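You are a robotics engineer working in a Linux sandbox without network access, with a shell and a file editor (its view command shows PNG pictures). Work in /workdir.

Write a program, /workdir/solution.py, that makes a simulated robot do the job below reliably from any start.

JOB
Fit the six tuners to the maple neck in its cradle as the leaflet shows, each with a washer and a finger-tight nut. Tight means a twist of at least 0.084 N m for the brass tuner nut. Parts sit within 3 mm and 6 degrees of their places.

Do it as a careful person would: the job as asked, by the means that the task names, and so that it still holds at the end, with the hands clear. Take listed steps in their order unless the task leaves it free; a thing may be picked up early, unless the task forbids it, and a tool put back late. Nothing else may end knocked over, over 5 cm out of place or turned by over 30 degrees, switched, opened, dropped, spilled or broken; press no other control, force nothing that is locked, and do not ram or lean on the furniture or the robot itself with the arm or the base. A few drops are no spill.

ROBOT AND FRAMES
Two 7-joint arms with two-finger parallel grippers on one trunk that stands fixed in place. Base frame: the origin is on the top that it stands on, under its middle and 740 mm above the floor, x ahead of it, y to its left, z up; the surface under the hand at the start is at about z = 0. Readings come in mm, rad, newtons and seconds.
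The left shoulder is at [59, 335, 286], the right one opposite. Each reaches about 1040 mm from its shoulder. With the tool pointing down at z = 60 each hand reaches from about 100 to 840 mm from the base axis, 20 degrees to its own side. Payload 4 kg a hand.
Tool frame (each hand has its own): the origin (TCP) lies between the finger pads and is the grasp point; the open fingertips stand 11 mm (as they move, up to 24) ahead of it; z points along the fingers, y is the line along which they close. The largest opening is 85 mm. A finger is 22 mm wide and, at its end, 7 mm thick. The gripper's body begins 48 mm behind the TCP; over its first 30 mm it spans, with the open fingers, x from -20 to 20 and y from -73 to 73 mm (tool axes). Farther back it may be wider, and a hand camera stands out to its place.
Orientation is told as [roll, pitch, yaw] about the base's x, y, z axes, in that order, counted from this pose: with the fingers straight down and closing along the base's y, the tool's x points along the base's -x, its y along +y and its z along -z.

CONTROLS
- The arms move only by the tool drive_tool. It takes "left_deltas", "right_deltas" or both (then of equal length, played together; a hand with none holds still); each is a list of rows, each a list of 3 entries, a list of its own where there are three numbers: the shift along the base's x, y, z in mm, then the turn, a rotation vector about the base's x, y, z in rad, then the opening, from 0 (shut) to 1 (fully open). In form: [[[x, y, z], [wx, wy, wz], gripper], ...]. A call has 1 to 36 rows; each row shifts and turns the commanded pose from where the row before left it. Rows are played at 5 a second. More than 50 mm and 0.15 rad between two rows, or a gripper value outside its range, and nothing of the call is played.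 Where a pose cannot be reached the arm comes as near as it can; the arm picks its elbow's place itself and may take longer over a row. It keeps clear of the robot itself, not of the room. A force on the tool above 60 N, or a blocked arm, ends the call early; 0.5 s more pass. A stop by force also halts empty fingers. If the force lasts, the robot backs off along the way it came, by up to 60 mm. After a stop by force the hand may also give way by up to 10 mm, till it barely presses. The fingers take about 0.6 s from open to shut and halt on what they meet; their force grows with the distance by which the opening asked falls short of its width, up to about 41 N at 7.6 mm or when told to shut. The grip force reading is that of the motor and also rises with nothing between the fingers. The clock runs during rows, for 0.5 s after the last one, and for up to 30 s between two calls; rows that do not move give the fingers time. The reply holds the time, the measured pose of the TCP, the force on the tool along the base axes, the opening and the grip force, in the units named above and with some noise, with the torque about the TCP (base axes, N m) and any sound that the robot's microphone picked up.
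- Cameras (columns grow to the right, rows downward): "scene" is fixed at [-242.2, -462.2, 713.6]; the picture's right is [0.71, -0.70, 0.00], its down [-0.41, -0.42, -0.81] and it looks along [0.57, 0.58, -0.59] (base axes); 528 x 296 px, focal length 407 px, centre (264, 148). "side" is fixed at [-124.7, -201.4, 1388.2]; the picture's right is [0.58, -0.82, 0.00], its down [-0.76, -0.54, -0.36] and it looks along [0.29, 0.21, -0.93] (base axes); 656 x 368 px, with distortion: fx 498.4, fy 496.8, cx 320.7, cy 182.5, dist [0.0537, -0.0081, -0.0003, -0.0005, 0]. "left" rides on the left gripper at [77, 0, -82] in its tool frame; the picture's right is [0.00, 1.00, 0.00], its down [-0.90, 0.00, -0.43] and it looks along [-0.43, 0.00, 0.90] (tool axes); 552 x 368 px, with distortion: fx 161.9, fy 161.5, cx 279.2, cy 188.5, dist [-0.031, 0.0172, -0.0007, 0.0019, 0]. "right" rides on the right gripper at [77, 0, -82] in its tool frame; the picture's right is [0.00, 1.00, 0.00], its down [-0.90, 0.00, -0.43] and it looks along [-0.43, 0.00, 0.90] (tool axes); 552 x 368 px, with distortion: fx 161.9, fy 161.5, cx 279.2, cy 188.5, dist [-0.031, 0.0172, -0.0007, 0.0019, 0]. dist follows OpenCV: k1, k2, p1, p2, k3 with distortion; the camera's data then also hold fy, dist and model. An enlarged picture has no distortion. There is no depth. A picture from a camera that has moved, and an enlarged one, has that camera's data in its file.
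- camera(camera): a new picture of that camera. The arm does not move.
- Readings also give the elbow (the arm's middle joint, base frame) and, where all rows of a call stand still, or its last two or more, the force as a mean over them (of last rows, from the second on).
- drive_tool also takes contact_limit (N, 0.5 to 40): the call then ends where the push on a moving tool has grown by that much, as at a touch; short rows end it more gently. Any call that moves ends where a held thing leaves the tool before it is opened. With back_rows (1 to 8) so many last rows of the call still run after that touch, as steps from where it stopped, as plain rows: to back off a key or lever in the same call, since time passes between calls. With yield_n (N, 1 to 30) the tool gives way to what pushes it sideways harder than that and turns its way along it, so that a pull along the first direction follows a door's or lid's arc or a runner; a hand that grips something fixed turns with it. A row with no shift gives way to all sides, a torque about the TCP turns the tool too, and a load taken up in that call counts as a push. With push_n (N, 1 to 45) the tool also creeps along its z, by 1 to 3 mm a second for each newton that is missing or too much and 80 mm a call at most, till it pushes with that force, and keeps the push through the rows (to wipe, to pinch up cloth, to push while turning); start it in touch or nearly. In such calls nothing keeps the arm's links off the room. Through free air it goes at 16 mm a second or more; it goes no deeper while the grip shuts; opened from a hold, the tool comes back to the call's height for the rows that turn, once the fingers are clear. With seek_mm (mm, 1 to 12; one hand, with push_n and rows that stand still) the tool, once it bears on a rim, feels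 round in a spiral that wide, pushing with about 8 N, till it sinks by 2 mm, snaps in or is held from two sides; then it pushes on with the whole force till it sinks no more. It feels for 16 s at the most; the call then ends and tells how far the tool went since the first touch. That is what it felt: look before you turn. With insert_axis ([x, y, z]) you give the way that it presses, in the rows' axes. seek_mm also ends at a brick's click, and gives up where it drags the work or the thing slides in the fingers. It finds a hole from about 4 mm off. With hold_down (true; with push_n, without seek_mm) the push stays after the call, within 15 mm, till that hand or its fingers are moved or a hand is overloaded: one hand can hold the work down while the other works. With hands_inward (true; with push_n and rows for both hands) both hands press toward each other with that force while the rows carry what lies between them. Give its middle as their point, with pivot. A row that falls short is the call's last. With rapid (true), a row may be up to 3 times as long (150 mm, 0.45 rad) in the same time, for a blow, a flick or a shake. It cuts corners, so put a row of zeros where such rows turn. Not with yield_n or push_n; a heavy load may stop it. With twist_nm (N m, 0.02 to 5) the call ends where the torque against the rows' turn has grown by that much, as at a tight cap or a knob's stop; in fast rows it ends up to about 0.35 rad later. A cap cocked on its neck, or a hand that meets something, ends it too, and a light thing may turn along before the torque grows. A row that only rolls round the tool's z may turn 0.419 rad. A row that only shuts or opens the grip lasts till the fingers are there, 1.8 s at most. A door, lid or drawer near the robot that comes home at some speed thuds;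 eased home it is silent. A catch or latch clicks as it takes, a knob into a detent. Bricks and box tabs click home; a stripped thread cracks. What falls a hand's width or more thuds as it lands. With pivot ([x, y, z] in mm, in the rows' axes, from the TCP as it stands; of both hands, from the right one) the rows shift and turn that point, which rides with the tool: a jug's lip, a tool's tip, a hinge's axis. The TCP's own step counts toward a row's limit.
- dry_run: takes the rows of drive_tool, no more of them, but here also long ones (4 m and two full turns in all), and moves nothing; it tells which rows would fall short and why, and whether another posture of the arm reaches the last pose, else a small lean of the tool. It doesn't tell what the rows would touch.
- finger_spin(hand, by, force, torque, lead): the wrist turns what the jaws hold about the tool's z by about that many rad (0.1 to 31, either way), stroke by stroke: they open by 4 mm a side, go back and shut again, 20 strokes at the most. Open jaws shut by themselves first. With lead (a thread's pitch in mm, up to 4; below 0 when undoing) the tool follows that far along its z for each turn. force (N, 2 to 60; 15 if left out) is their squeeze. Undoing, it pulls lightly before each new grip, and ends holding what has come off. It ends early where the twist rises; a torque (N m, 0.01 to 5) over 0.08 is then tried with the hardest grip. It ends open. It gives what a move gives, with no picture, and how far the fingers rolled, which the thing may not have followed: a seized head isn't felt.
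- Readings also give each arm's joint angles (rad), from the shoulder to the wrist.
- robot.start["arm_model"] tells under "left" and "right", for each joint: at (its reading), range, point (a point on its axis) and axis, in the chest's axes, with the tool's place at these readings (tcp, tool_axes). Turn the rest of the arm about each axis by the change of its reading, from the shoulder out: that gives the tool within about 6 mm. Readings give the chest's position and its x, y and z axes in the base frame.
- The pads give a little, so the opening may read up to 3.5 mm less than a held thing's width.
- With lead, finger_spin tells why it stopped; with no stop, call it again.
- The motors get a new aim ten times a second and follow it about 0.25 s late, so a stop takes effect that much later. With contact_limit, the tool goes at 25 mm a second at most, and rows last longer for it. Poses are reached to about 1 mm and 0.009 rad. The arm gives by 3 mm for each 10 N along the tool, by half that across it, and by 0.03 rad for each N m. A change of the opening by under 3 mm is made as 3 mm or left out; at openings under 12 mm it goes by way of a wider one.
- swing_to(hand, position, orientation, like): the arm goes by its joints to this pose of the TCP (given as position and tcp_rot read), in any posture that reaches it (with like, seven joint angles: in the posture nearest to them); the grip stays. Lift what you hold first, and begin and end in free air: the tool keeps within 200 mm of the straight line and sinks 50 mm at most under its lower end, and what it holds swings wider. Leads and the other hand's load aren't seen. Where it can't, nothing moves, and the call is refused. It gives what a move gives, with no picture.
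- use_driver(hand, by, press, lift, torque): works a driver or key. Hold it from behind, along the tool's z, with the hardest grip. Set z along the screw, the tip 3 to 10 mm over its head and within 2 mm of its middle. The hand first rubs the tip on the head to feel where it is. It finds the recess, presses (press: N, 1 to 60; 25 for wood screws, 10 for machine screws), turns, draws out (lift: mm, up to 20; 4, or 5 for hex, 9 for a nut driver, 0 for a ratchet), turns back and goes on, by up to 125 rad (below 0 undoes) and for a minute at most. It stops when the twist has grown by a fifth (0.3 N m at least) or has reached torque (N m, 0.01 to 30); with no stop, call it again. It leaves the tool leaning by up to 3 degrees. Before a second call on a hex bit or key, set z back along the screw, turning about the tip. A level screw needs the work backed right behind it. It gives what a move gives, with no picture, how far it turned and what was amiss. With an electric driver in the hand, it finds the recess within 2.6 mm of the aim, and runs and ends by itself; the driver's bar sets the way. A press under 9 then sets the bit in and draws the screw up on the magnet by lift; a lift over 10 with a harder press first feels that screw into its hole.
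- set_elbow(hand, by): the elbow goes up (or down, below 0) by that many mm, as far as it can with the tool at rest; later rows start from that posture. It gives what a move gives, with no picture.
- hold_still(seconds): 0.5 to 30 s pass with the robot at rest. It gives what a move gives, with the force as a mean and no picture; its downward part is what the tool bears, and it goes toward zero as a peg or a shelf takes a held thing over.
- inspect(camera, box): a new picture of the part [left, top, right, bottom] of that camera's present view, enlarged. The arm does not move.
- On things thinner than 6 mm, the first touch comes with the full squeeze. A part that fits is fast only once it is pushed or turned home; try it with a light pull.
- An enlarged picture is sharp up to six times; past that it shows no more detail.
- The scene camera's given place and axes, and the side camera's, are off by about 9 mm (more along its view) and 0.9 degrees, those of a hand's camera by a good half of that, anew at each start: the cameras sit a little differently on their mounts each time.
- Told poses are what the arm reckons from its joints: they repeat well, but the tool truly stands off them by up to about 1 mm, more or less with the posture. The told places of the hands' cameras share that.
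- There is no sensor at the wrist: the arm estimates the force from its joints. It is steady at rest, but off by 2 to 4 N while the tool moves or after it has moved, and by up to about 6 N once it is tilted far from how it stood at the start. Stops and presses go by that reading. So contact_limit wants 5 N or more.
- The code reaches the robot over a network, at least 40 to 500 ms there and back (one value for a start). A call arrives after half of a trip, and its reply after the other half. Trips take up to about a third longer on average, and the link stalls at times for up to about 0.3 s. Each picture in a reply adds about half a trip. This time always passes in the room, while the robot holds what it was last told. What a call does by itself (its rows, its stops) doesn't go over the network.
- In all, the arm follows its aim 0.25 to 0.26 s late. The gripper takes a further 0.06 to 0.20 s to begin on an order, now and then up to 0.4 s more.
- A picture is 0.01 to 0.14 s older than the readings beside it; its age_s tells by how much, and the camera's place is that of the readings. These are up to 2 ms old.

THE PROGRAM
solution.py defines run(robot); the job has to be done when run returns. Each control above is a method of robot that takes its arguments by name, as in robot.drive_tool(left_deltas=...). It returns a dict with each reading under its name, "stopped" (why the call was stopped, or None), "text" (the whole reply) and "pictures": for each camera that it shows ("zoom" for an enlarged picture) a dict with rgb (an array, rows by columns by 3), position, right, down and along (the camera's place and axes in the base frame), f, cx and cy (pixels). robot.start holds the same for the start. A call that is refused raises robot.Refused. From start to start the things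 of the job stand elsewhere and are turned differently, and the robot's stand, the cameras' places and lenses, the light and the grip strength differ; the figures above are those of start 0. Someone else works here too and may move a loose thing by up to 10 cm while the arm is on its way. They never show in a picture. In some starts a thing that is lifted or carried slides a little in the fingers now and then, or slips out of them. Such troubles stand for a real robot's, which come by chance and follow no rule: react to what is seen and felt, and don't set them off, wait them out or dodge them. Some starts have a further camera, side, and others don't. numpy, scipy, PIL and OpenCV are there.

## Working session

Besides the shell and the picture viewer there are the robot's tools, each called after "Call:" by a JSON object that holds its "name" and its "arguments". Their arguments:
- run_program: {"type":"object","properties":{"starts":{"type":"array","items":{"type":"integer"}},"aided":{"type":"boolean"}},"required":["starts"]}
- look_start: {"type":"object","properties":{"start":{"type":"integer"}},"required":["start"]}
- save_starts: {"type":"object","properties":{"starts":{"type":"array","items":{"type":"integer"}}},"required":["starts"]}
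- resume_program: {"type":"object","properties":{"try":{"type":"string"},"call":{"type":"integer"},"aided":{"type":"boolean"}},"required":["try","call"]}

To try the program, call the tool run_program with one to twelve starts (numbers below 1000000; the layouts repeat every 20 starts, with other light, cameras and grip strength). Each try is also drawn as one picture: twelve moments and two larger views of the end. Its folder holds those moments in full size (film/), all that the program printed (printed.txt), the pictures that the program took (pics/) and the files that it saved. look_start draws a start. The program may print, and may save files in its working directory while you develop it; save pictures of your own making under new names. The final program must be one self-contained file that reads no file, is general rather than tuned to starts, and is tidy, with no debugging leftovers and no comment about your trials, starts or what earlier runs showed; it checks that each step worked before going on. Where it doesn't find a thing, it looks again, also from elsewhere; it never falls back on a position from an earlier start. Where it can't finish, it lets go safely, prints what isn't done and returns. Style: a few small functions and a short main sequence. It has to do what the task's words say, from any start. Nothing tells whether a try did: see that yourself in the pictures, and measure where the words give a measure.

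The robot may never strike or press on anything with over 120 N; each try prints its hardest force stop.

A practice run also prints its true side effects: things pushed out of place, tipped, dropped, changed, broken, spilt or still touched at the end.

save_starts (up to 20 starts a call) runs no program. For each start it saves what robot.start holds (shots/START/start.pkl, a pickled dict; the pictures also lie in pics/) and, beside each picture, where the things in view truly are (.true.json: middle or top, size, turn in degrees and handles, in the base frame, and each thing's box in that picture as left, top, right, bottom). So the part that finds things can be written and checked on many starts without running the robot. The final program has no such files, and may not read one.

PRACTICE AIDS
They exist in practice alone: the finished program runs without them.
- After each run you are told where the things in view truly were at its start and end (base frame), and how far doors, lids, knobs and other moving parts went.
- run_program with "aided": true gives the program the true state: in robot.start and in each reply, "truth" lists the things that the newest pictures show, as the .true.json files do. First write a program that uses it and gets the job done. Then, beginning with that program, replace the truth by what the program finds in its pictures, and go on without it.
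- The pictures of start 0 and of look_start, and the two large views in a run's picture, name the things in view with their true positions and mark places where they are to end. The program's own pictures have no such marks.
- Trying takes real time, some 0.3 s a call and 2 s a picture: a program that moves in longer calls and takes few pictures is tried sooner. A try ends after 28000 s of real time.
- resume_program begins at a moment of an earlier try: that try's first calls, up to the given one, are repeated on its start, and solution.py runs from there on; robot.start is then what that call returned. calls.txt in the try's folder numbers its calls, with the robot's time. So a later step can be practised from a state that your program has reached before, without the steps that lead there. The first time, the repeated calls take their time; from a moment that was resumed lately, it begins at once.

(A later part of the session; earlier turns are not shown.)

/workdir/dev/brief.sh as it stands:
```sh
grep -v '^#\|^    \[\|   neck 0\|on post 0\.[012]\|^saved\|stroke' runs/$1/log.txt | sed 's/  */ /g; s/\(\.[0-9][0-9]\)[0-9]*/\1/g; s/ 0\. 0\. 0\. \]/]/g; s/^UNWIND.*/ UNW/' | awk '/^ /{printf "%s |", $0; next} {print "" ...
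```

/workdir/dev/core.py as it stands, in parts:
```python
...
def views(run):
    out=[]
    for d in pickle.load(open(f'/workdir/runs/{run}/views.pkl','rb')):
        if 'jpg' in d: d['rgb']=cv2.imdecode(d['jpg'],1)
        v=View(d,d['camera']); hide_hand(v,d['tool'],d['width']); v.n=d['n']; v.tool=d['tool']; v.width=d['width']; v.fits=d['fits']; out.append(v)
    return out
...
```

Call:
{"name": "run_program", "arguments": {"starts": [0,6,9,12,13,16,1,4], "aided": true}}

```text
start 0: the program ran to its end; ended at 5064 s after 1699 calls; force stops 1, the hardest at 60 N; side effects: none; picture: runs/043_start0/film.png
truly, at the start (base frame, mm): fretted maple neck middle [415.0, 75.0, 15.0], turned -89.0 degrees; bass side tuner middle [321.0, 302.0, 22.0], turned -135.0 degrees; tuner washer middle [296.0, 123.0, 21.0], turned -93.0 degrees; bass side tuner middle [321.0, 428.0, 22.0], turned -177.0 degrees; tuner washer middle [294.0, 83.0, 21.0], turned -93.0 degrees; bass side tuner middle [175.0, 526.0, 22.0], turned -33.0 degrees; tuner washer middle [292.0, 43.0, 21.0], turned -93.0 degrees; treble side tuner middle [291.0, 615.0, 22.0], turned -121.0 degrees; tuner washer middle [290.0, 3.0, 21.0], turned -93.0 degrees; treble side tuner middle [264.0, 557.0, 22.0], turned -76.0 degrees; tuner washer middle [288.0, -37.0, 21.0], turned -93.0 degrees; treble side tuner middle [129.0, 399.0, 22.0], turned -150.0 degrees; tuner washer middle [286.0, -77.0, 21.0], turned -93.0 degrees; brass tuner nut middle [338.0, 121.0, 23.0], turned -93.0 degrees; brass tuner nut middle [336.0, 81.0, 23.0], turned -93.0 degrees; brass tuner nut middle [334.0, 41.0, 23.0], turned -93.0 degrees
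truly, at the end (base frame, mm): fretted maple neck middle [207.0, 69.0, 40.0], turned -90.0 degrees; bass side tuner middle [246.0, 252.0, 36.0], turned -90.0 degrees; tuner washer middle [300.0, 123.0, 21.0], turned -94.0 degrees; bass side tuner middle [246.0, 294.0, 36.0], turned -90.0 degrees; tuner washer middle [297.0, 83.0, 21.0], turned -94.0 degrees; bass side tuner middle [246.0, 336.0, 36.0], turned -90.0 degrees; tuner washer middle [294.0, 44.0, 21.0], turned -94.0 degrees; treble side tuner middle [167.0, 294.0, 36.0], turned -90.0 degrees; tuner washer middle [266.0, 276.0, 1.0], turned 60.0 degrees; treble side tuner middle [167.0, 336.0, 36.0], turned -90.0 degrees; tuner washer middle [229.0, 256.0, 40.0], turned 31.0 degrees; treble side tuner middle [167.0, 252.0, 36.0], turned -90.0 degrees; tuner washer middle [185.0, 255.0, 40.0], turned 51.0 degrees; brass tuner nut middle [342.0, 121.0, 23.0], turned -94.0 degrees; brass tuner nut middle [339.0, 81.0, 23.0], turned -94.0 degrees; brass tuner nut middle [336.0, 41.0, 23.0], turned -94.0 degrees
Setback: a washer is out of reach.
Setback: a washer is out of reach.
Setback: a washer is out of reach.
Setback: a washer is out of reach.
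Setback: a washer cannot be brought onto its post.
Not done: the washers, the nuts, tightening the nuts
real 2025 calls 1699 MB 361

start 6: the program ran to its end; ended at 1027 s after 720 calls; force stops 0; side effects: none; picture: runs/043_start6/film.png
truly, at the start (base frame, mm): fretted maple neck middle [465.0, 113.0, 15.0], turned -89.0 degrees; bass side tuner middle [368.0, 307.0, 22.0], turned 76.0 degrees; tuner washer middle [336.0, 174.0, 21.0], turned -88.0 degrees; bass side tuner middle [460.0, 502.0, 22.0], turned -123.0 degrees; tuner washer middle [338.0, 134.0, 21.0], turned -88.0 degrees; bass side tuner middle [555.0, 465.0, 22.0], turned -18.0 degrees; tuner washer middle [339.0, 94.0, 21.0], turned -88.0 degrees; treble side tuner middle [30.0, 481.0, 22.0], turned -47.0 degrees; tuner washer middle [341.0, 54.0, 21.0], turned -88.0 degrees; treble side tuner middle [304.0, 502.0, 22.0], turned 91.0 degrees; tuner washer middle [342.0, 14.0, 21.0], turned -88.0 degrees; treble side tuner middle [122.0, 437.0, 22.0], turned -33.0 degrees; tuner washer middle [344.0, -26.0, 21.0], turned -88.0 degrees; brass tuner nut middle [378.0, 176.0, 23.0], turned -88.0 degrees; brass tuner nut middle [380.0, 136.0, 23.0], turned -88.0 degrees; brass tuner nut middle [381.0, 96.0, 23.0], turned -88.0 degrees
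truly, at the end (base frame, mm): fretted maple neck middle [257.0, 119.0, 40.0], turned -90.0 degrees; bass side tuner middle [296.0, 302.0, 36.0], turned -90.0 degrees; tuner washer middle [336.0, 174.0, 21.0], turned -88.0 degrees; bass side tuner middle [296.0, 344.0, 36.0], turned -90.0 degrees; tuner washer middle [338.0, 134.0, 21.0], turned -88.0 degrees; bass side tuner middle [296.0, 386.0, 36.0], turned -90.0 degrees; tuner washer middle [339.0, 94.0, 21.0], turned -88.0 degrees; treble side tuner middle [217.0, 301.0, 36.0], turned -89.0 degrees; tuner washer middle [341.0, 54.0, 21.0], turned -88.0 degrees; treble side tuner middle [217.0, 344.0, 36.0], turned -90.0 degrees; tuner washer middle [342.0, 14.0, 21.0], turned -88.0 degrees; treble side tuner middle [217.0, 386.0, 36.0], turned -90.0 degrees; tuner washer middle [221.0, 423.0, 9.0], turned -18.0 degrees; brass tuner nut middle [378.0, 176.0, 23.0], turned -88.0 degrees; brass tuner nut middle [380.0, 136.0, 23.0], turned -88.0 degrees; brass tuner nut middle [381.0, 96.0, 23.0], turned -88.0 degrees
Setback: a washer is out of reach.
Setback: a washer is out of reach.
Setback: a washer is out of reach.
Setback: a washer is out of reach.
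Setback: a washer cannot be brought onto its post.
Not done: the washers, the nuts, tightening the nuts
real 518 calls 720 MB 237

start 9: the program ran to its end; ended at 1998 s after 650 calls; force stops 0; side effects: none; picture: runs/043_start9/film.png
truly, at the start (base frame, mm): fretted maple neck middle [434.0, 30.0, 15.0], turned -90.0 degrees; bass side tuner middle [194.0, 432.0, 22.0], turned 85.0 degrees; tuner washer middle [314.0, 102.0, 21.0], turned -91.0 degrees; bass side tuner middle [301.0, 601.0, 22.0], turned -74.0 degrees; tuner washer middle [313.0, 62.0, 21.0], turned -91.0 degrees; bass side tuner middle [248.0, 503.0, 22.0], turned -125.0 degrees; tuner washer middle [313.0, 22.0, 21.0], turned -91.0 degrees; treble side tuner middle [334.0, 358.0, 22.0], turned -39.0 degrees; tuner washer middle [312.0, -18.0, 21.0], turned -91.0 degrees; treble side tuner middle [129.0, 224.0, 22.0], turned -10.0 degrees; tuner washer middle [312.0, -58.0, 21.0], turned -91.0 degrees; treble side tuner middle [396.0, 448.0, 22.0], turned 117.0 degrees; tuner washer middle [311.0, -98.0, 21.0], turned -91.0 degrees; brass tuner nut middle [356.0, 101.0, 23.0], turned -91.0 degrees; brass tuner nut middle [355.0, 61.0, 23.0], turned -91.0 degrees; brass tuner nut middle [355.0, 21.0, 23.0], turned -91.0 degrees
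truly, at the end (base frame, mm): fretted maple neck middle [434.0, 30.0, 15.0], turned -90.0 degrees; bass side tuner middle [247.0, 252.0, 36.0], turned -90.0 degrees; tuner washer middle [314.0, 102.0, 21.0], turned -91.0 degrees; bass side tuner middle [301.0, 601.0, 22.0], turned -74.0 degrees; tuner washer middle [313.0, 62.0, 21.0], turned -91.0 degrees; bass side tuner middle [246.0, 294.0, 36.0], turned -90.0 degrees; tuner washer middle [313.0, 22.0, 21.0], turned -91.0 degrees; treble side tuner middle [167.0, 293.0, 36.0], turned -89.0 degrees; tuner washer middle [312.0, -18.0, 21.0], turned -91.0 degrees; treble side tuner middle [168.0, 251.0, 36.0], turned -90.0 degrees; tuner washer middle [312.0, -58.0, 21.0], turned -91.0 degrees; treble side tuner middle [377.0, 462.0, 11.0], turned -122.0 degrees; tuner washer middle [311.0, -98.0, 21.0], turned -91.0 degrees; brass tuner nut middle [356.0, 101.0, 23.0], turned -91.0 degrees; brass tuner nut middle [355.0, 61.0, 23.0], turned -91.0 degrees; brass tuner nut middle [355.0, 21.0, 23.0], turned -91.0 degrees
Setback: a part slipped out of the fingers.
Setback: a part slipped out of the fingers.
Setback: the fingers missed a tuner.
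Setback: a part is lost.
Not done: the tuners, the neck, the washers, the nuts, tightening the nuts
real 1081 calls 650 MB 218

start 12: the program ran to its end; ended at 3166 s after 823 calls; force stops 0; side effects: none; picture: runs/043_start12/film.png
truly, at the start (base frame, mm): fretted maple neck middle [433.0, 85.0, 15.0], turned -90.0 degrees; bass side tuner middle [285.0, 435.0, 22.0], turned 142.0 degrees; tuner washer middle [300.0, 87.0, 21.0], turned -86.0 degrees; bass side tuner middle [112.0, 474.0, 22.0], turned 72.0 degrees; tuner washer middle [302.0, 48.0, 21.0], turned -86.0 degrees; bass side tuner middle [431.0, 450.0, 22.0], turned 119.0 degrees; tuner washer middle [305.0, 8.0, 21.0], turned -86.0 degrees; treble side tuner middle [354.0, 262.0, 22.0], turned -162.0 degrees; tuner washer middle [308.0, -32.0, 21.0], turned -86.0 degrees; treble side tuner middle [213.0, 520.0, 22.0], turned -47.0 degrees; tuner washer middle [311.0, -72.0, 21.0], turned -86.0 degrees; treble side tuner middle [121.0, 597.0, 22.0], turned -163.0 degrees; tuner washer middle [314.0, -112.0, 21.0], turned -86.0 degrees; brass tuner nut middle [341.0, 90.0, 23.0], turned -86.0 degrees; brass tuner nut middle [344.0, 51.0, 23.0], turned -86.0 degrees; brass tuner nut middle [347.0, 11.0, 23.0], turned -86.0 degrees
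truly, at the end (base frame, mm): fretted maple neck middle [207.0, 68.0, 40.0], turned -90.0 degrees; bass side tuner middle [246.0, 251.0, 36.0], turned -90.0 degrees; tuner washer middle [300.0, 87.0, 21.0], turned -86.0 degrees; bass side tuner middle [246.0, 293.0, 36.0], turned -90.0 degrees; tuner washer middle [302.0, 48.0, 21.0], turned -86.0 degrees; bass side tuner middle [246.0, 335.0, 36.0], turned -90.0 degrees; tuner washer middle [305.0, 8.0, 21.0], turned -86.0 degrees; treble side tuner middle [167.0, 251.0, 36.0], turned -90.0 degrees; tuner washer middle [308.0, -32.0, 21.0], turned -86.0 degrees; treble side tuner middle [167.0, 335.0, 36.0], turned -90.0 degrees; tuner washer middle [311.0, -72.0, 21.0], turned -86.0 degrees; treble side tuner middle [167.0, 293.0, 36.0], turned -90.0 degrees; tuner washer middle [314.0, -112.0, 21.0], turned -86.0 degrees; brass tuner nut middle [341.0, 90.0, 23.0], turned -86.0 degrees; brass tuner nut middle [344.0, 51.0, 23.0], turned -86.0 degrees; brass tuner nut middle [347.0, 11.0, 23.0], turned -86.0 degrees
Setback: a part slipped out of the fingers.
Setback: the neck has slid in the fingers.
Setback: a part is lost.
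Not done: the neck, the washers, the nuts, tightening the nuts
real 1511 calls 823 MB 254

start 13: the program ran to its end; ended at 2087 s after 1366 calls; force stops 3, the hardest at 60 N; side effects: tn washer0 on the floor; picture: runs/043_start13/film.png
truly, at the start (base frame, mm): fretted maple neck middle [370.0, 331.0, 15.0], turned -91.0 degrees; bass side tuner middle [441.0, 753.0, 22.0], turned 49.0 degrees; tuner washer middle [243.0, 400.0, 21.0], turned -89.0 degrees; bass side tuner middle [116.0, 914.0, 22.0], turned 64.0 degrees; tuner washer middle [244.0, 360.0, 21.0], turned -89.0 degrees; bass side tuner middle [278.0, 908.0, 22.0], turned 157.0 degrees; tuner washer middle [245.0, 320.0, 21.0], turned -89.0 degrees; treble side tuner middle [4.0, 731.0, 22.0], turned 143.0 degrees; tuner washer middle [246.0, 280.0, 21.0], turned -89.0 degrees; treble side tuner middle [270.0, 630.0, 22.0], turned -72.0 degrees; tuner washer middle [247.0, 240.0, 21.0], turned -89.0 degrees; treble side tuner middle [256.0, 696.0, 22.0], turned 172.0 degrees; tuner washer middle [248.0, 200.0, 21.0], turned -89.0 degrees; brass tuner nut middle [285.0, 401.0, 23.0], turned -89.0 degrees; brass tuner nut middle [286.0, 361.0, 23.0], turned -89.0 degrees; brass tuner nut middle [287.0, 321.0, 23.0], turned -89.0 degrees
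truly, at the end (base frame, mm): fretted maple neck middle [157.0, 367.0, 40.0], turned -90.0 degrees; bass side tuner middle [196.0, 593.0, 36.0], turned -89.0 degrees; tuner washer middle [-223.0, 1062.0, -739.0], turned 40.0 degrees; bass side tuner middle [196.0, 551.0, 36.0], turned -89.0 degrees; tuner washer middle [-163.0, 1024.0, 1.0], turned -50.0 degrees; bass side tuner middle [196.0, 635.0, 36.0], turned -90.0 degrees; tuner washer middle [285.0, 436.0, 13.0], turned 136.0 degrees; treble side tuner middle [117.0, 551.0, 36.0], turned -91.0 degrees; tuner washer middle [289.0, 372.0, 13.0], turned -82.0 degrees; treble side tuner middle [117.0, 635.0, 36.0], turned -91.0 degrees; tuner washer middle [273.0, 348.0, 21.0], turned -107.0 degrees; treble side tuner middle [117.0, 593.0, 36.0], turned -90.0 degrees; tuner washer middle [364.0, 428.0, 1.0], turned -173.0 degrees; brass tuner nut middle [386.0, 512.0, 3.0], turned 47.0 degrees; brass tuner nut middle [322.0, 464.0, 15.0], turned -81.0 degrees; brass tuner nut middle [357.0, 408.0, 3.0], turned 104.0 degrees
Setback: a washer is out of reach.
Setback: a washer is out of reach.
Setback: a washer is out of reach.
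Setback: a washer is out of reach.
Setback: a washer cannot be brought onto its post.
Not done: the washers, the nuts, tightening the nuts
real 1111 calls 1366 MB 314

start 16: the program ran to its end; ended at 2942 s after 851 calls; force stops 0; side effects: none; picture: runs/043_start16/film.png
truly, at the start (base frame, mm): fretted maple neck middle [369.0, 312.0, 15.0], turned -90.0 degrees; bass side tuner middle [-19.0, 678.0, 22.0], turned 162.0 degrees; tuner washer middle [252.0, 460.0, 21.0], turned -92.0 degrees; bass side tuner middle [8.0, 598.0, 22.0], turned 57.0 degrees; tuner washer middle [250.0, 420.0, 21.0], turned -92.0 degrees; bass side tuner middle [207.0, 819.0, 22.0], turned -26.0 degrees; tuner washer middle [248.0, 380.0, 21.0], turned -92.0 degrees; treble side tuner middle [272.0, 555.0, 22.0], turned -42.0 degrees; tuner washer middle [247.0, 340.0, 21.0], turned -92.0 degrees; treble side tuner middle [131.0, 773.0, 22.0], turned 60.0 degrees; tuner washer middle [245.0, 300.0, 21.0], turned -92.0 degrees; treble side tuner middle [129.0, 917.0, 22.0], turned 148.0 degrees; tuner washer middle [243.0, 260.0, 21.0], turned -92.0 degrees; brass tuner nut middle [294.0, 458.0, 23.0], turned -92.0 degrees; brass tuner nut middle [292.0, 418.0, 23.0], turned -92.0 degrees; brass tuner nut middle [290.0, 378.0, 23.0], turned -92.0 degrees
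truly, at the end (base frame, mm): fretted maple neck middle [156.0, 368.0, 40.0], turned -90.0 degrees; bass side tuner middle [196.0, 593.0, 36.0], turned -90.0 degrees; tuner washer middle [252.0, 460.0, 21.0], turned -92.0 degrees; bass side tuner middle [196.0, 551.0, 36.0], turned -90.0 degrees; tuner washer middle [250.0, 420.0, 21.0], turned -92.0 degrees; bass side tuner middle [196.0, 636.0, 36.0], turned -89.0 degrees; tuner washer middle [248.0, 380.0, 21.0], turned -92.0 degrees; treble side tuner middle [117.0, 593.0, 36.0], turned -90.0 degrees; tuner washer middle [246.0, 340.0, 21.0], turned -93.0 degrees; treble side tuner middle [118.0, 635.0, 36.0], turned -90.0 degrees; tuner washer middle [245.0, 300.0, 21.0], turned -92.0 degrees; treble side tuner middle [117.0, 552.0, 36.0], turned -90.0 degrees; tuner washer middle [255.0, 338.0, 19.0], turned -96.0 degrees; brass tuner nut middle [294.0, 458.0, 23.0], turned -92.0 degrees; brass tuner nut middle [292.0, 418.0, 23.0], turned -92.0 degrees; brass tuner nut middle [290.0, 378.0, 23.0], turned -92.0 degrees
Setback: a part slipped out of the fingers.
Setback: dropped on purpose at [  99. -254.   92.].
Setback: a part is lost.
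Not done: the washers, the nuts, tightening the nuts
real 1257 calls 851 MB 226

start 1: the program ran to its end; ended at 4133 s after 2442 calls; force stops 3, the hardest at 61 N; side effects: none; picture: runs/043_start1/film.png
truly, at the start (base frame, mm): fretted maple neck middle [419.0, 314.0, 15.0], turned -89.0 degrees; bass side tuner middle [328.0, 489.0, 22.0], turned 105.0 degrees; tuner washer middle [284.0, 368.0, 21.0], turned -91.0 degrees; bass side tuner middle [318.0, 752.0, 22.0], turned 155.0 degrees; tuner washer middle [284.0, 328.0, 21.0], turned -91.0 degrees; bass side tuner middle [41.0, 733.0, 22.0], turned -78.0 degrees; tuner washer middle [284.0, 288.0, 21.0], turned -91.0 degrees; treble side tuner middle [164.0, 876.0, 22.0], turned 53.0 degrees; tuner washer middle [283.0, 248.0, 21.0], turned -91.0 degrees; treble side tuner middle [109.0, 633.0, 22.0], turned 178.0 degrees; tuner washer middle [283.0, 208.0, 21.0], turned -91.0 degrees; treble side tuner middle [338.0, 844.0, 22.0], turned -168.0 degrees; tuner washer middle [283.0, 168.0, 21.0], turned -91.0 degrees; brass tuner nut middle [326.0, 367.0, 23.0], turned -91.0 degrees; brass tuner nut middle [326.0, 327.0, 23.0], turned -91.0 degrees; brass tuner nut middle [326.0, 287.0, 23.0], turned -91.0 degrees
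truly, at the end (base frame, mm): fretted maple neck middle [206.0, 317.0, 40.0], turned -90.0 degrees; bass side tuner middle [246.0, 501.0, 36.0], turned -90.0 degrees; tuner washer middle [326.0, 534.0, 22.0], turned -88.0 degrees; bass side tuner middle [246.0, 543.0, 36.0], turned -90.0 degrees; tuner washer middle [327.0, 496.0, 21.0], turned -89.0 degrees; bass side tuner middle [246.0, 585.0, 36.0], turned -90.0 degrees; tuner washer middle [327.0, 457.0, 21.0], turned -90.0 degrees; treble side tuner middle [167.0, 501.0, 36.0], turned -90.0 degrees; tuner washer middle [327.0, 416.0, 21.0], turned -92.0 degrees; treble side tuner middle [167.0, 543.0, 36.0], turned -90.0 degrees; tuner washer middle [328.0, 377.0, 21.0], turned -88.0 degrees; treble side tuner middle [167.0, 585.0, 36.0], turned -91.0 degrees; tuner washer middle [358.0, 448.0, 13.0], turned 145.0 degrees; brass tuner nut middle [368.0, 536.0, 23.0], turned -91.0 degrees; brass tuner nut middle [368.0, 496.0, 23.0], turned -90.0 degrees; brass tuner nut middle [402.0, 457.0, 3.0], turned 94.0 degrees
Setback: a washer does not get to a corner.
Setback: a washer does not get to a corner.
Setback: a washer does not get to a corner.
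Setback: a washer is not where it was.
Setback: a washer cannot be brought onto its post.
Not done: the washers, the nuts, tightening the nuts
real 2208 calls 2442 MB 412

start 4: the program ran to its end; ended at 2334 s after 1769 calls; force stops 3, the hardest at 63 N; side effects: none; picture: runs/043_start4/film.png
truly, at the start (base frame, mm): fretted maple neck middle [412.0, 358.0, 15.0], turned -90.0 degrees; bass side tuner middle [299.0, 538.0, 22.0], turned 24.0 degrees; tuner washer middle [292.0, 377.0, 21.0], turned -89.0 degrees; bass side tuner middle [362.0, 841.0, 22.0], turned 20.0 degrees; tuner washer middle [292.0, 337.0, 21.0], turned -89.0 degrees; bass side tuner middle [382.0, 762.0, 22.0], turned -104.0 degrees; tuner washer middle [293.0, 297.0, 21.0], turned -89.0 degrees; treble side tuner middle [266.0, 852.0, 22.0], turned -105.0 degrees; tuner washer middle [294.0, 257.0, 21.0], turned -89.0 degrees; treble side tuner middle [22.0, 659.0, 22.0], turned -53.0 degrees; tuner washer middle [294.0, 217.0, 21.0], turned -89.0 degrees; treble side tuner middle [24.0, 750.0, 22.0], turned -20.0 degrees; tuner washer middle [295.0, 177.0, 21.0], turned -89.0 degrees; brass tuner nut middle [334.0, 378.0, 23.0], turned -89.0 degrees; brass tuner nut middle [334.0, 338.0, 23.0], turned -89.0 degrees; brass tuner nut middle [335.0, 298.0, 23.0], turned -89.0 degrees
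truly, at the end (base frame, mm): fretted maple neck middle [207.0, 368.0, 40.0], turned -90.0 degrees; bass side tuner middle [246.0, 551.0, 36.0], turned -90.0 degrees; tuner washer middle [348.0, 530.0, 19.0], turned -134.0 degrees; bass side tuner middle [246.0, 635.0, 36.0], turned -90.0 degrees; tuner washer middle [245.0, 408.0, 9.0], turned -134.0 degrees; bass side tuner middle [247.0, 593.0, 36.0], turned -90.0 degrees; tuner washer middle [348.0, 459.0, 19.0], turned -64.0 degrees; treble side tuner middle [168.0, 636.0, 36.0], turned -91.0 degrees; tuner washer middle [345.0, 416.0, 21.0], turned -88.0 degrees; treble side tuner middle [168.0, 551.0, 36.0], turned -91.0 degrees; tuner washer middle [343.0, 375.0, 21.0], turned -78.0 degrees; treble side tuner middle [168.0, 593.0, 36.0], turned -91.0 degrees; tuner washer middle [363.0, 478.0, 13.0], turned -1.0 degrees; brass tuner nut middle [390.0, 534.0, 23.0], turned -89.0 degrees; brass tuner nut middle [388.0, 494.0, 23.0], turned -91.0 degrees; brass tuner nut middle [384.0, 439.0, 19.0], turned -94.0 degrees
Setback: a washer is not where it was.
Setback: the left hand did not get to its place.
Setback: a washer does not get to a corner.
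Setback: a washer is not where it was.
Setback: a washer cannot be brought onto its post.
Not done: the washers, the nuts, tightening the nuts
real 1424 calls 1769 MB 344
```

```bash
cd /workdir; sh dev/brief.sh 043_start9 420 | head -40; echo; echo =====; sh dev/brief.sh 043_start12 520 | tail -22
```

```text
count: nest 0.80 [] 6
tuner [129.16 239.9 0. -99.87] right [-150. -9.] [184.11 254.74 14. 179.94] pick 0.68 [-1.22 -0.73 0. -0.57 0. 0. ] | width 9.2 | in hand 0.75 [ 0.32 0.84 0.12 -0.33 -0.07 -0.03] nest 0.76 [ 0.81 -0.26 0.33] | short 2.0 | set 0.66 [-0.78 0.44 0.4 -0.84 0.46 0.61] |
tuner [212.93 423.62 0. 169.83] left [105. -21.] [228.11 254.69 14. -0.06] pick 0.60 [ 2.23 -2.89 0. 3.86 0. 0. ] | width 8.7 |
Setback: a part slipped out of the fingers.
count: nest 0.83 [(1, -1)] 4 hunt 0.73 [171.92 406.91 0. 100.66 0. 0. ] 0.68 [172.44 406.19 0. 100.27 0. 0. ] |
tuner [172.44 406.19 0. 100.27] left [135. -21.] [228.63 255.79 14. -0.04] pick 0.49 [ 0.19 -0.62 0. -0.15 0. 0. ] | width 8.7 | in hand 0.62 [ 0.32 0.28 1.31 -0.53 -0.81 7.74] nest 0.68 [ 0.78 -0.81 -0.2 ] | short 4.4 | set 0.53 [ 0.52 0.22 1.09 0.26 0.27 -0.05] |
tuner [ 343.54 373.85 0. -129.54] left [-150. 27.] [184.66 297.82 14. 179.96] pick 0.68 [ 1.65 -1.69 0. 1.04 0. 0. ] | width 8.7 | in hand 0.67 [ 0.57 0.72 -1.85 2.92 -1.16 1.17] nest 0.77 [ 0.16 -0.61 -0.02] | short 1.6 | set 0.71 [0.15 0.32 0.32 0.13 0.01 0.41] |
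tuner [235.78 517.62 0. -35.63] left [180. -15.] [228.66 297.79 14. -0.04] pick 0.75 [ 0.34 -1.11 0. 0.72 0. 0. ] | width 9.2 | in hand 0.63 [-0.79 -0.72 0.12 -0.5 -0.05 -0.03] nest 0.63 [ 0.91 -0.42 0.04] | short 7.0 | in hand 0.59 [ 2.72 0.18 0.91 -0.35 -5.47 0.02] nest 0.63 [ 0.93 -0.43 0.08] | short 8.0 | in hand 0.61 [-0.02 -0.02 -0.05 0. -0. -0.01] nest 0.65 [ 0.57 -0.38 -0.01] | short 2.6 | set 0.75 [-0. 0.6 0
tuner [383.7 437.53 0. 27.68] left [-135. 27.] [184.69 339.82 14. 179.96] pick 0.62 [-1.48 0.82 0. -0.76 0. 0. ] | width 8.7 |
Setback: a part slipped out of the fingers.
count: nest 0.80 [(1, -1), (1, 0), (-1, 0)] 1 hunt 0.64 [371.07 494.15 8.57 -28.37 3.86 102.74] 0.59 [371.42 489.73 15.45 -26.95 -6.05 83.62] | hunt 0.46 [260.73 366.57 8.45 -68.18 -88.01 67.6 ] | hunt 0.73 [229.99 255.93 14.63 0.13 0.16 -0.54] 0.71 [229.44 256.07 16.49 0.05 0.45 0.11] |
restand [371.42 489.73 15.45 -26.95 -6.05 83.62] left [358.98 465.96 35.44 62.37 -0. 0. ] -> [349.13 480.61 35.27 152.37 68.65 0. ] pick 0.30 [ 0.4 -0.39 3.23 -0.04 0. 0. ] | width 0.0 |
Setback: the fingers missed a tuner.
count: nest 0.79 [(1, -1), (1, 0), (-1, -1), (-1, 0)] 1 hunt 0.71 [374.39 490.66 10.48 -33.27 -1.14 105.13] | hunt 0.49 [ 456.16 176.38 21.78 -175.87 3.54 -84.62] | UNW | hunt 0.46 [ 416.85 119.22 22.31 61.97 -82.15 -149.14] | hunt 0.46 [463.22 103.38 7.18 91.28 0.04 -85.63] | UNW | UNW | UNW | UNW | hunt 0.52 [ 468.64 -130.23 23. 47.5 -86.96 -47.18] | hunt 0.47 [ 468.87 -166.05 22.62 -34.64 -87.4 34.44] | hunt 0.53 
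Setback: a part is lost. UNW |
Not done: the tuners, the neck, the washers, the nuts, tightening the nuts

=====
 UNW | UNW |
count: nest 0.80 [] 6
tuner [363.22 245.61 0. 107.28] right [-165. 0.] [ 184.47 254.63 14. -179.96] pick 0.65 [0.88 0.09 0. 0.31 0. 0. ] | width 8.8 | in hand 0.73 [ 0.49 -0.06 1.44 0.35 -0.12 -0.02] nest 0.62 [-0.62 1.08 0.67] | short 2.2 | set 0.68 [-0.49 0.43 0.99 -0.26 0.39 0.3 ] |
tuner [ 298.71 446.02 0. -129.04] left [-135. -21.] [228.47 254.67 14. 0.04] pick 0.55 [ 1.33 -0.13 0. 1.07 0. 0. ] | width 8.8 | in hand 0.48 [-1.12 -0.69 0.14 0.22 -0.02 -0. ] nest 0.71 [ 0.45 1. -0.16] | short 7.9 | in hand 0.50 [0.05 0.12 0.12 0.11 0.03 0.05] nest 0.71 [0.57 0.79 0.59] | short 6.9 | in hand 0.52 [ 0.58 0.12 0.56 -0.37 -0.94 -1.25] nest 0.71 [0.69 1.05 0.33] | short 2.5 | set 0.56 [-0.09 0.31 0.38 -0.63 0.02 0.22] |
tuner [127.12 466.16 0. 161.84] left [120. -21.] [228.44 296.67 14. 0.04] pick 0.54 [0.73 0.5 0. 0.15 0. 0. ] | width 9.2 | in hand 0.56 [-0.7 0.42 0.29 -0.7 -0.07 0.02] nest 0.67 [0.8 0.39 0.04] | short 2.2 | set 0.53 [ 0.21 0.25 0.68 0.31 -0.11 0.26] |
tuner [ 223.13 535.38 0. -136.6 ] left [150. 27.] [ 184.41 338.63 14. -179.96] pick 0.68 [0.59 0.05 0. 0.09 0. 0. ] | width 9.2 | in hand 0.64 [ 0.95 -0.86 -0.76 -2.73 1.1 -0.24] nest 0.41 [0.59 0.34 0.22] | short 3.1 | set 0.67 [-0.06 0.11 -0.23 -0.04 -0.25 -0.26] |
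tuner [ 447.32 456.12 -0. -152.07] left [-165. -15.] [228.41 338.67 14. 0.04] pick 0.58 [0.35 0.84 0. 0.56 0. 0. ] | width 8.8 | in hand 0.56 [ 0.12 -0.17 0.16 0.02 -0.03 0.02] nest 0.56 [ 0.77 0.62 -0.04] | short 2.6 | set 0.65 [ 0.27 -0.17 0.41 -0.32 -0.11 0.28] |
tuner [129.66 581.7 0. 107.22] left [-135. 33.] [ 184.44 296.63 14. -179.96] pick 0.66 [-0.34 0.07 0. -0.39 0. 0. ] | width 8.8 |
Setback: a part slipped out of the fingers.
count: nest 0.77 [(1, -1), (1, 1), (-1, -1), (-1, 0), (-1, 1)] 0 hunt 0.79 [269.11 374.66 0. -69.38 0. 0. ] 0.70 [269.58 374.8 0. -69.4 0. 0. ] |
tuner [269.58 374.8 0. -69.4 ] left [120. 27.] [ 184.43 296.74 14. -180. ] pick 0.53 [-0.2 0.35 0. 0.02 0. 0. ] | width 7.5 | in hand 0.65 [ 0.88 -1.07 -2.12 0.16 -1.49 -0.88] nest 0.67 [0.46 0.17 0.67] | short 1.5 | set 0.69 [-0.38 -0.14 -0.83 1.59 -0.06 -0.18] |
count: nest 0.73 [(1, -1), (1, 0), (1, 1), (-1, 0), (-1, 1)] 0 UNW | UNW | hunt 0.64 [228.14 256.51 15.08 -0.58 -0.23 0.66] 0.64 [227.96 256.15 16.35 0.41 0.54 0.14] | again 0.83 0.87 [-1.57 0.6 0. 0.01 0. 0. ] |
neck 0.86 [432.33 313.9 15.64 -0.02 0. 0. ] [-1.32 -0.28 1.14 -0.09 0. 0. ] grips [ 0. -117.14 17.39 -90. 20. 0. ] [ -0. -400. 14.89 90. -0. 0. ] | nest 0.75 [ 0.29 0.38 1.06 -0.09 0. 0. ] | neck near 0.88 [ 0.68 0.32 -0.13 0.11 0. 0. ] | widths 43.5 52.0 | in hand 0.85 [-0.54 0.49 -0.47 -0.01 0.24 0.47] | down [-0.58 0.36 41.31 0.08 0.14 -0.1 ] | in hand 0.22 [-2.27 -8.54 -0.04 0.4 0.04 -0.09] |
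Setback: the neck has slid in the fingers.
count: nest 0.13 [] 0 hunt 0.46 [227.4 340.95 13.97 -0.7 -0.44 0.91] | hunt 0.45 [228.35 258.35 12.83 -2.9 -1.27 3.17] | hunt 0.51 [227.08 297.43 14.7 -0.07 0.26 0.03] | UNW | UNW | UNW | UNW | UNW | UNW | hunt 0.48 [ -9.09 724.99 24.4 0.12 0.34 -89.06] | hunt 0.51 [ 167.48 -241.18 24.99 89.23 -4.84 93.92] | hunt 0.46 [ 253.82 -186.41 23.39 -91.67 1.69 94.41] | UNW | UNW | UNW | hunt 0.45 [228.94 297.24 12.67 -1.22 -0.93 1.34] | hunt 0.51 [228.04 296.2 13.93 0.19 0.39 -0.19] | UNW | UNW | UNW | hunt 0.46 [ 570.97 2
Setback: a part is lost. UNW |
Not done: the neck, the washers, the nuts, tightening the nuts
```

```bash
cd /workdir; cat dev/show.py | cut -c1-200; grep -n '^#' runs/043_start9/log.txt | grep -v grew | cut -c1-120 | head -20; python3 - <<'E'
import pickle
V=pickle.load(open('/workdir/runs/043_start9/views.pkl','rb'))
print([(v['n'],len(v['fits'])) for v in V][20:70])
V=pickle.load(open('/workdir/runs/043_start12/views.pkl','rb'))
print([(v['n'],[f[3] for f in v['fits']][:1]) for v in V if 190<v['n']<330])
E
```

```text
from core import *
# show.py RUN cols scale least [call numbers or a-b]
run=sys.argv[1]; sel=set()
for a in sys.argv[5:]:
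    sel|=set(range(int(a.split('-')[0]),int(a.split('-')[-1])+1))
mont([overlay(v,float(sys.argv[4]),float(sys.argv[3])) for v in views(run) if not sel or v.n in sel],'/workdir/view/a.png',int(sys.argv[2]),1)
3:#50 dry  12: the arm would meet the other arm; short by 45.0 mm and 
4:#51 dry  12: the arm would meet the other arm; short by 23.0 mm and 
5:#52 dry  12: the arm would meet the other arm; short by 23.0 mm and 
6:#53 dry  12: the arm would meet the other arm; short by 42.0 mm and 
7:#54 dry  12: the arm would meet the other arm; short by 42.0 mm and 
8:#55 dry  11: the arm would meet the robot's body; short by 8.0 mm an
9:#56 dry  11: the arm would meet the robot's body; short by 8.0 mm an
19:#89 drive_tool {'left_deltas': 25} t 206.8 ('l', [212.9, 402.2, 112.0], [-0.003, -0.361, -1.794], 'F', [1.4, -1.4, 0.
21:# 89 206.8
49:#160 drive_tool {'left_deltas': 32} t 301.3 ('l', [416.5, 419.9, 161.1], [-0.003, 0.47, -2.232], 'F', [1.0, 0.4, -0.4
51:# 160 301.3
60:# 195 369.9
69:#286 drive_tool {'left_deltas': 36} t 667.2 ('l', [24.8, 72.3, 200.0], [0.0, 0.002, -0.916], 'F', [0.1, -1.6, -0.3], 
73:#294 drive_tool {'left_deltas': 33} t 714.7 ('l', [12.8, 74.0, 224.5], [0.002, 0.003, -0.337], 'F', [1.4, -0.7, 0.0],
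74:#313 drive_tool {'left_deltas': 14} t 779.8 ('l', [-38.0, 71.1, 199.8], [-0.005, 0.002, -0.667], 'F', [-0.1, 0.1, -1.
76:#314 drive_tool {'left_deltas': 36} t 783.6 ('l', [-36.1, 71.9, 199.9], [-0.006, 0.004, -0.658], 'F', [0.6, -1.1, 0.1
82:#326 drive_tool {'left_deltas': 14} t 822.5 ('l', [-59.3, -101.5, 199.6], [0.004, -0.002, -1.018], 'F', [0.5, -1.1, -
84:#327 drive_tool {'left_deltas': 36} t 825.2 ('l', [-59.4, -101.8, 199.8], [0.004, -0.002, -1.016], 'F', [0.2, -1.7, 0
91:#336 drive_tool {'left_deltas': 27} t 858.8 ('l', [23.0, 72.7, 207.5], [-0.002, 0.0, -0.813], 'F', [1.3, -1.4, -1.0],
92:#337 drive_tool {'left_deltas': 12} t 860.8 ('l', [23.8, 72.0, 207.4], [-0.002, 0.0, -0.813], 'F', [1.2, -1.7, -0.9],
[(75, 5), (85, 1), (94, 31), (96, 30), (99, 30), (103, 1), (109, 7), (114, 5), (118, 1), (124, 7), (129, 5), (133, 1), (139, 7), (143, 7), (147, 7), (152, 5), (156, 1), (165, 31), (167, 30), (170, 29), (172, 30), (174, 30), (177, 30), (179, 30), (181, 28), (183, 30), (185, 30), (188, 30), (192, 1), (200, 31), (202, 30), (205, 28), (207, 30), (209, 30), (211, 30), (213, 30), (215, 30), (217, 30), (219, 30), (221, 30), (223, 30), (225, 30), (227, 30), (229, 12), (232, 30), (235, 30), (245, 27), (247, 30), (251, 30), (253, 30)]
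[(197, ['tuner_shape']), (202, ['tuner_shape']), (204, ['nest_shape']), (217, ['tuner_shape']), (227, ['tuner_shape']), (230, ['head_shape']), (232, ['head_shape']), (235, ['head_shape']), (237, ['nest_shape']), (242, ['head_shape']), (250, ['head_shape']), (253, ['head_shape']), (262, ['nest_shape']), (264, ['tuner_shape']), (267, ['tuner_shape']), (270, ['tuner_shape']), (272, ['tuner_shape']), (275, ['tuner_shape']), (285, ['tuner_shape']), (287, ['tuner_shape']), (289, ['tuner_shape']), (291, ['tuner_shape']), (293, ['tuner_shape']), (295, ['tuner_shape']), (297, ['tuner_shape']), (300, ['tuner_shape']), (302, ['tuner_shape']), (305, ['tuner_shape']), (307, ['tuner_shape']), (310, ['tuner_shape']), (313, ['tuner_shape']), (316, ['tuner_shape']), (319, ['tuner_shape']), (322, ['tuner_shape']), (326, ['tuner_shape']), (328, ['tuner_shape'])]
```

```bash
cd /workdir/dev; python3 show.py 043_start12 2 1 0 237 242 250 253 && echo ok
```

```text
ok
```

View /workdir/view/a.png

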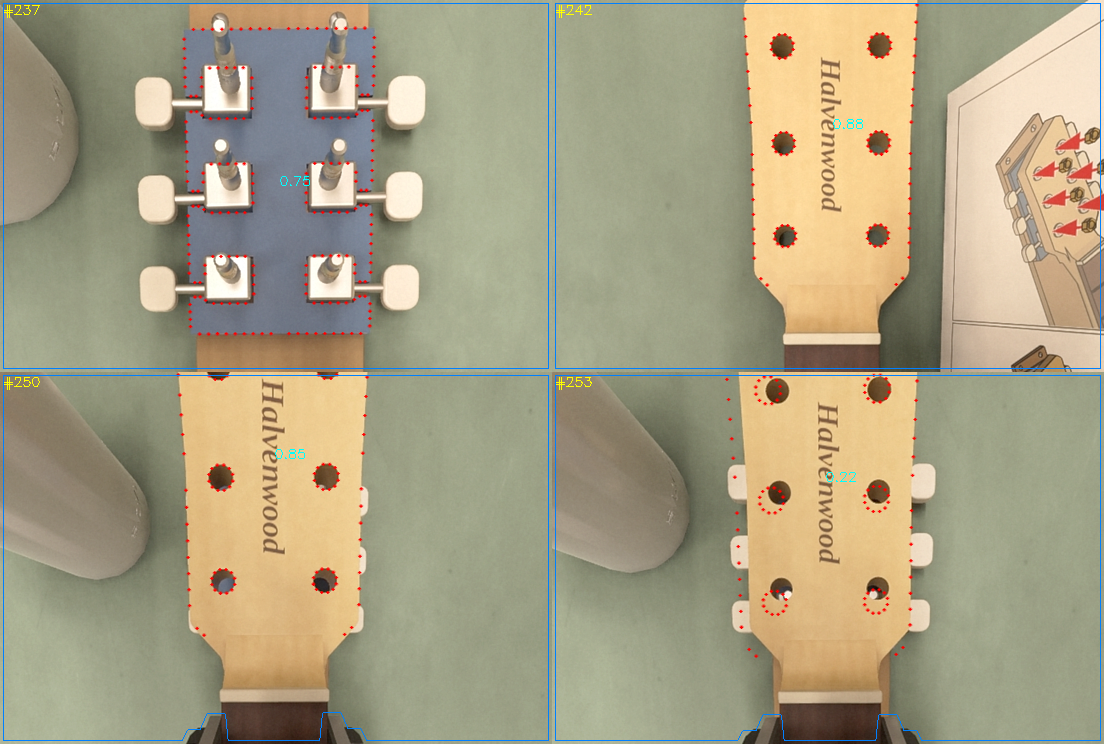

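```bash
cd /workdir; cat dev/calls.py | cut -c1-250; python3 dev/calls.py 043_start12 left 243-260 | cut -c1-200; python3 dev/calls.py 043_start12 right 243-260 | cut -c1-200
```

```text
import pickle,sys,numpy as np
np.set_printoptions(precision=2,suppress=True,linewidth=200)
C=pickle.load(open(f'/workdir/runs/{sys.argv[1]}/calls.pkl','rb')); h=sys.argv[2]
a,b=map(int,sys.argv[3].split('-'))
for i,(n,k,r) in enumerate(C,1):
    if a<=i<=b and n not in('inspect','dry_run'):
        d=k.get(h+'_deltas')
        s=(len(d),np.sum([x[0] for x in d],0),np.sum([x[1] for x in d],0),round(d[-1][2]*85,1)) if d else ()
        print(i,n[:5],*s,*[f'{a}={b}' for a,b in k.items() if 'deltas' not in a],'|t',r['t'],*r[h+'_position'],'yaw',r[h+'_tcp_rot'][2],'F',*r[h+'_force'],'Tz',r[h+'_torque'][2],'w',r[h+'_gripper_width'],r[h+'_finger_force'],(r['stopped'] or '')[:60]
243 drive 1 [  0.91   0.32 -15.13] [0. 0. 0.] 85.0 |t 579.8 432.9 197.7 62.6 yaw -1.569 F -0.6 -0.2 1.8 Tz -0.12 w 85.2 0.0 
244 drive |t 580.8 432.7 197.5 62.9 yaw -1.569 F -0.6 0.0 2.0 Tz -0.13 w 85.2 0.0 
245 drive |t 581.8 432.7 197.6 62.8 yaw -1.569 F -0.8 -0.2 2.0 Tz -0.15 w 85.2 0.2 
246 drive 7 [  0.   0. -30.] [0. 0. 0.] 85.0 contact_limit=10 |t 584.1 432.6 197.6 31.6 yaw -1.571 F 1.1 -0.1 1.2 Tz -0.06 w 85.2 0.0 
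247 drive 1 [0. 0. 0.] [0. 0. 0.] 0.0 |t 586.0 433.4 197.3 32.2 yaw -1.569 F 1.0 -1.5 3.3 Tz -0.02 w 43.5 43.1 
248 drive 4 [ 0.   0.  88.3] [-0. -0.  0.] 0.0 |t 587.6 432.3 197.2 120.8 yaw -1.569 F 0.0 -0.8 -4.1 Tz -0.18 w 43.5 42.7 
249 drive 10 [-226.8   -16.02   -0.11] [ 0.  0. -0.] 0.0 |t 590.4 205.4 181.2 120.9 yaw -1.566 F 1.7 -0.8 -0.7 Tz -0.11 w 43.5 42.4 
251 drive 1 [ 0.49 -0.35 -1.57] [-0.01 -0.    0.  ] 0.0 |t 591.9 206.2 181.6 119.8 yaw -1.567 F 1.5 0.7 -1.1 Tz -0.07 w 43.5 42.4 
252 drive 13 [  0.     0.   -19.44] [ 0. -0.  0.] 0.0 contact_limit=12 |t 595.4 206.5 181.1 99.6 yaw -1.569 F 1.3 1.1 -1.4 Tz -0.15 w 43.5 42.8 
254 drive 29 [  0.     0.   -84.62] [0. 0. 0.] 0.0 contact_limit=8 |t 599.6 206.6 181.9 65.4 yaw -1.567 F 2.0 0.7 -1.0 Tz 0.2 w 43.5 42.7 stopped in row 14 (left hand): the force on the tool changed
255 drive 1 [0. 0. 0.] [0. 0. 0.] 55.5 |t 600.8 205.7 181.0 65.6 yaw -1.567 F 0.9 -0.5 1.1 Tz 0.04 w 55.5 0.1 
256 drive 2 [ 0.   0.  46.6] [0. 0. 0.] 55.5 |t 602.0 205.8 180.8 112.0 yaw -1.567 F 0.8 -0.2 0.3 Tz -0.05 w 55.5 0.1 
257 drive |t 603.2 206.4 181.5 112.3 yaw -1.568 F 0.9 -0.3 0.5 Tz -0.13 w 55.5 0.0 
258 drive |t 610.6 206.4 181.4 112.3 yaw -1.568 F 0.9 -0.3 0.4 Tz -0.14 w 55.5 0.0 
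259 drive 7 [37.14 48.59 18.  ] [-0.33 -0.09  0.52] 85.0 |t 614.0 242.9 228.9 130.1 yaw -1.047 F -0.7 0.3 0.6 Tz -0.06 w 85.2 0.0 
260 drive 1 [0. 0. 0.] [-0. -0.  0.] 85.0 |t 615.0 242.9 228.9 130.1 yaw -1.047 F -0.7 0.1 0.6 Tz -0.04 w 85.2 0.2 
243 drive |t 579.8 432.6 -86.2 76.8 yaw 1.569 F -0.6 -0.4 1.5 Tz -0.03 w 85.2 0.1 
244 drive 1 [  1.46   0.32 -15.13] [-0.  0.  0.] 85.0 |t 580.8 434.1 -85.8 61.8 yaw 1.568 F 0.1 -1.0 0.6 Tz -0.21 w 85.2 0.2 
245 drive 1 [-0.44  0.02 -1.4 ] [-0. -0.  0.] 85.0 |t 581.8 434.1 -85.6 60.7 yaw 1.569 F -1.5 0.1 -0.1 Tz -0.05 w 85.2 0.1 
246 drive 7 [  0.   0. -30.] [0. 0. 0.] 85.0 contact_limit=10 |t 584.1 433.0 -85.7 30.2 yaw 1.578 F -1.0 1.2 0.7 Tz 0.02 w 85.2 0.0 
247 drive 1 [0. 0. 0.] [0. 0. 0.] 0.0 |t 586.0 433.3 -85.8 30.3 yaw 1.576 F -0.3 0.6 -0.2 Tz -0.27 w 52.0 42.6 
248 drive 4 [ 0.   0.  88.3] [-0. -0.  0.] 0.0 |t 587.6 433.1 -85.9 118.6 yaw 1.578 F 0.4 0.9 -0.7 Tz 0.02 w 52.0 42.3 
249 drive 10 [-227.18  -16.02   -0.37] [ 0.  0. -0.] 0.0 |t 590.4 206.4 -101.9 118.7 yaw 1.578 F -1.9 0.5 -2.3 Tz 0.01 w 52.0 42.4 
251 drive 1 [ 0.54 -0.36  0.74] [-0.01 -0.    0.  ] 0.0 |t 591.9 207.7 -102.8 118.8 yaw 1.578 F -1.6 -1.0 -3.6 Tz 0.07 w 52.0 42.9 
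252 drive 13 [  0.     0.   -19.44] [0. 0. 0.] 0.0 contact_limit=12 |t 595.4 207.0 -103.1 100.0 yaw 1.572 F -1.3 -2.1 -2.5 Tz -0.14 w 52.0 42.7 
254 drive 29 [  0.     0.   -84.62] [0. 0. 0.] 0.0 contact_limit=8 |t 599.6 207.4 -102.4 63.9 yaw 1.573 F -2.0 -0.7 -2.3 Tz 0.13 w 52.0 42.9 stopped in row 14 (left hand): the force on the tool change
255 drive 1 [0. 0. 0.] [0. 0. 0.] 64.0 |t 600.8 207.6 -102.0 64.4 yaw 1.573 F -1.3 -0.2 -0.1 Tz -0.08 w 64.5 0.1 
256 drive |t 602.0 207.4 -102.3 64.2 yaw 1.573 F -1.2 -0.2 -0.1 Tz -0.07 w 64.5 0.1 
257 drive 2 [ 0.   0.  48.1] [0. 0. 0.] 64.0 |t 603.2 207.1 -102.5 113.0 yaw 1.573 F -1.3 -0.6 1.5 Tz -0.12 w 64.5 0.0 
258 drive 32 [  -7.94 -526.78  118.  ] [0.   0.01 0.43] 64.0 |t 610.6 198.5 -629.1 229.3 yaw 2.003 F -1.2 -0.7 1.4 Tz -0.07 w 64.5 0.1 
259 drive |t 614.0 198.7 -628.7 229.3 yaw 2.003 F -1.3 -0.7 1.4 Tz -0.08 w 64.5 0.1 
260 drive |t 615.0 198.7 -628.7 229.3 yaw 2.003 F -1.3 -0.7 1.4 Tz -0.09 w 64.5 0.1 
```

```bash
cd /workdir/dev; python3 show.py 043_start9 3 0.67 0.45 167 170 192 202 205 207 && echo ok
```

```text
ok
```

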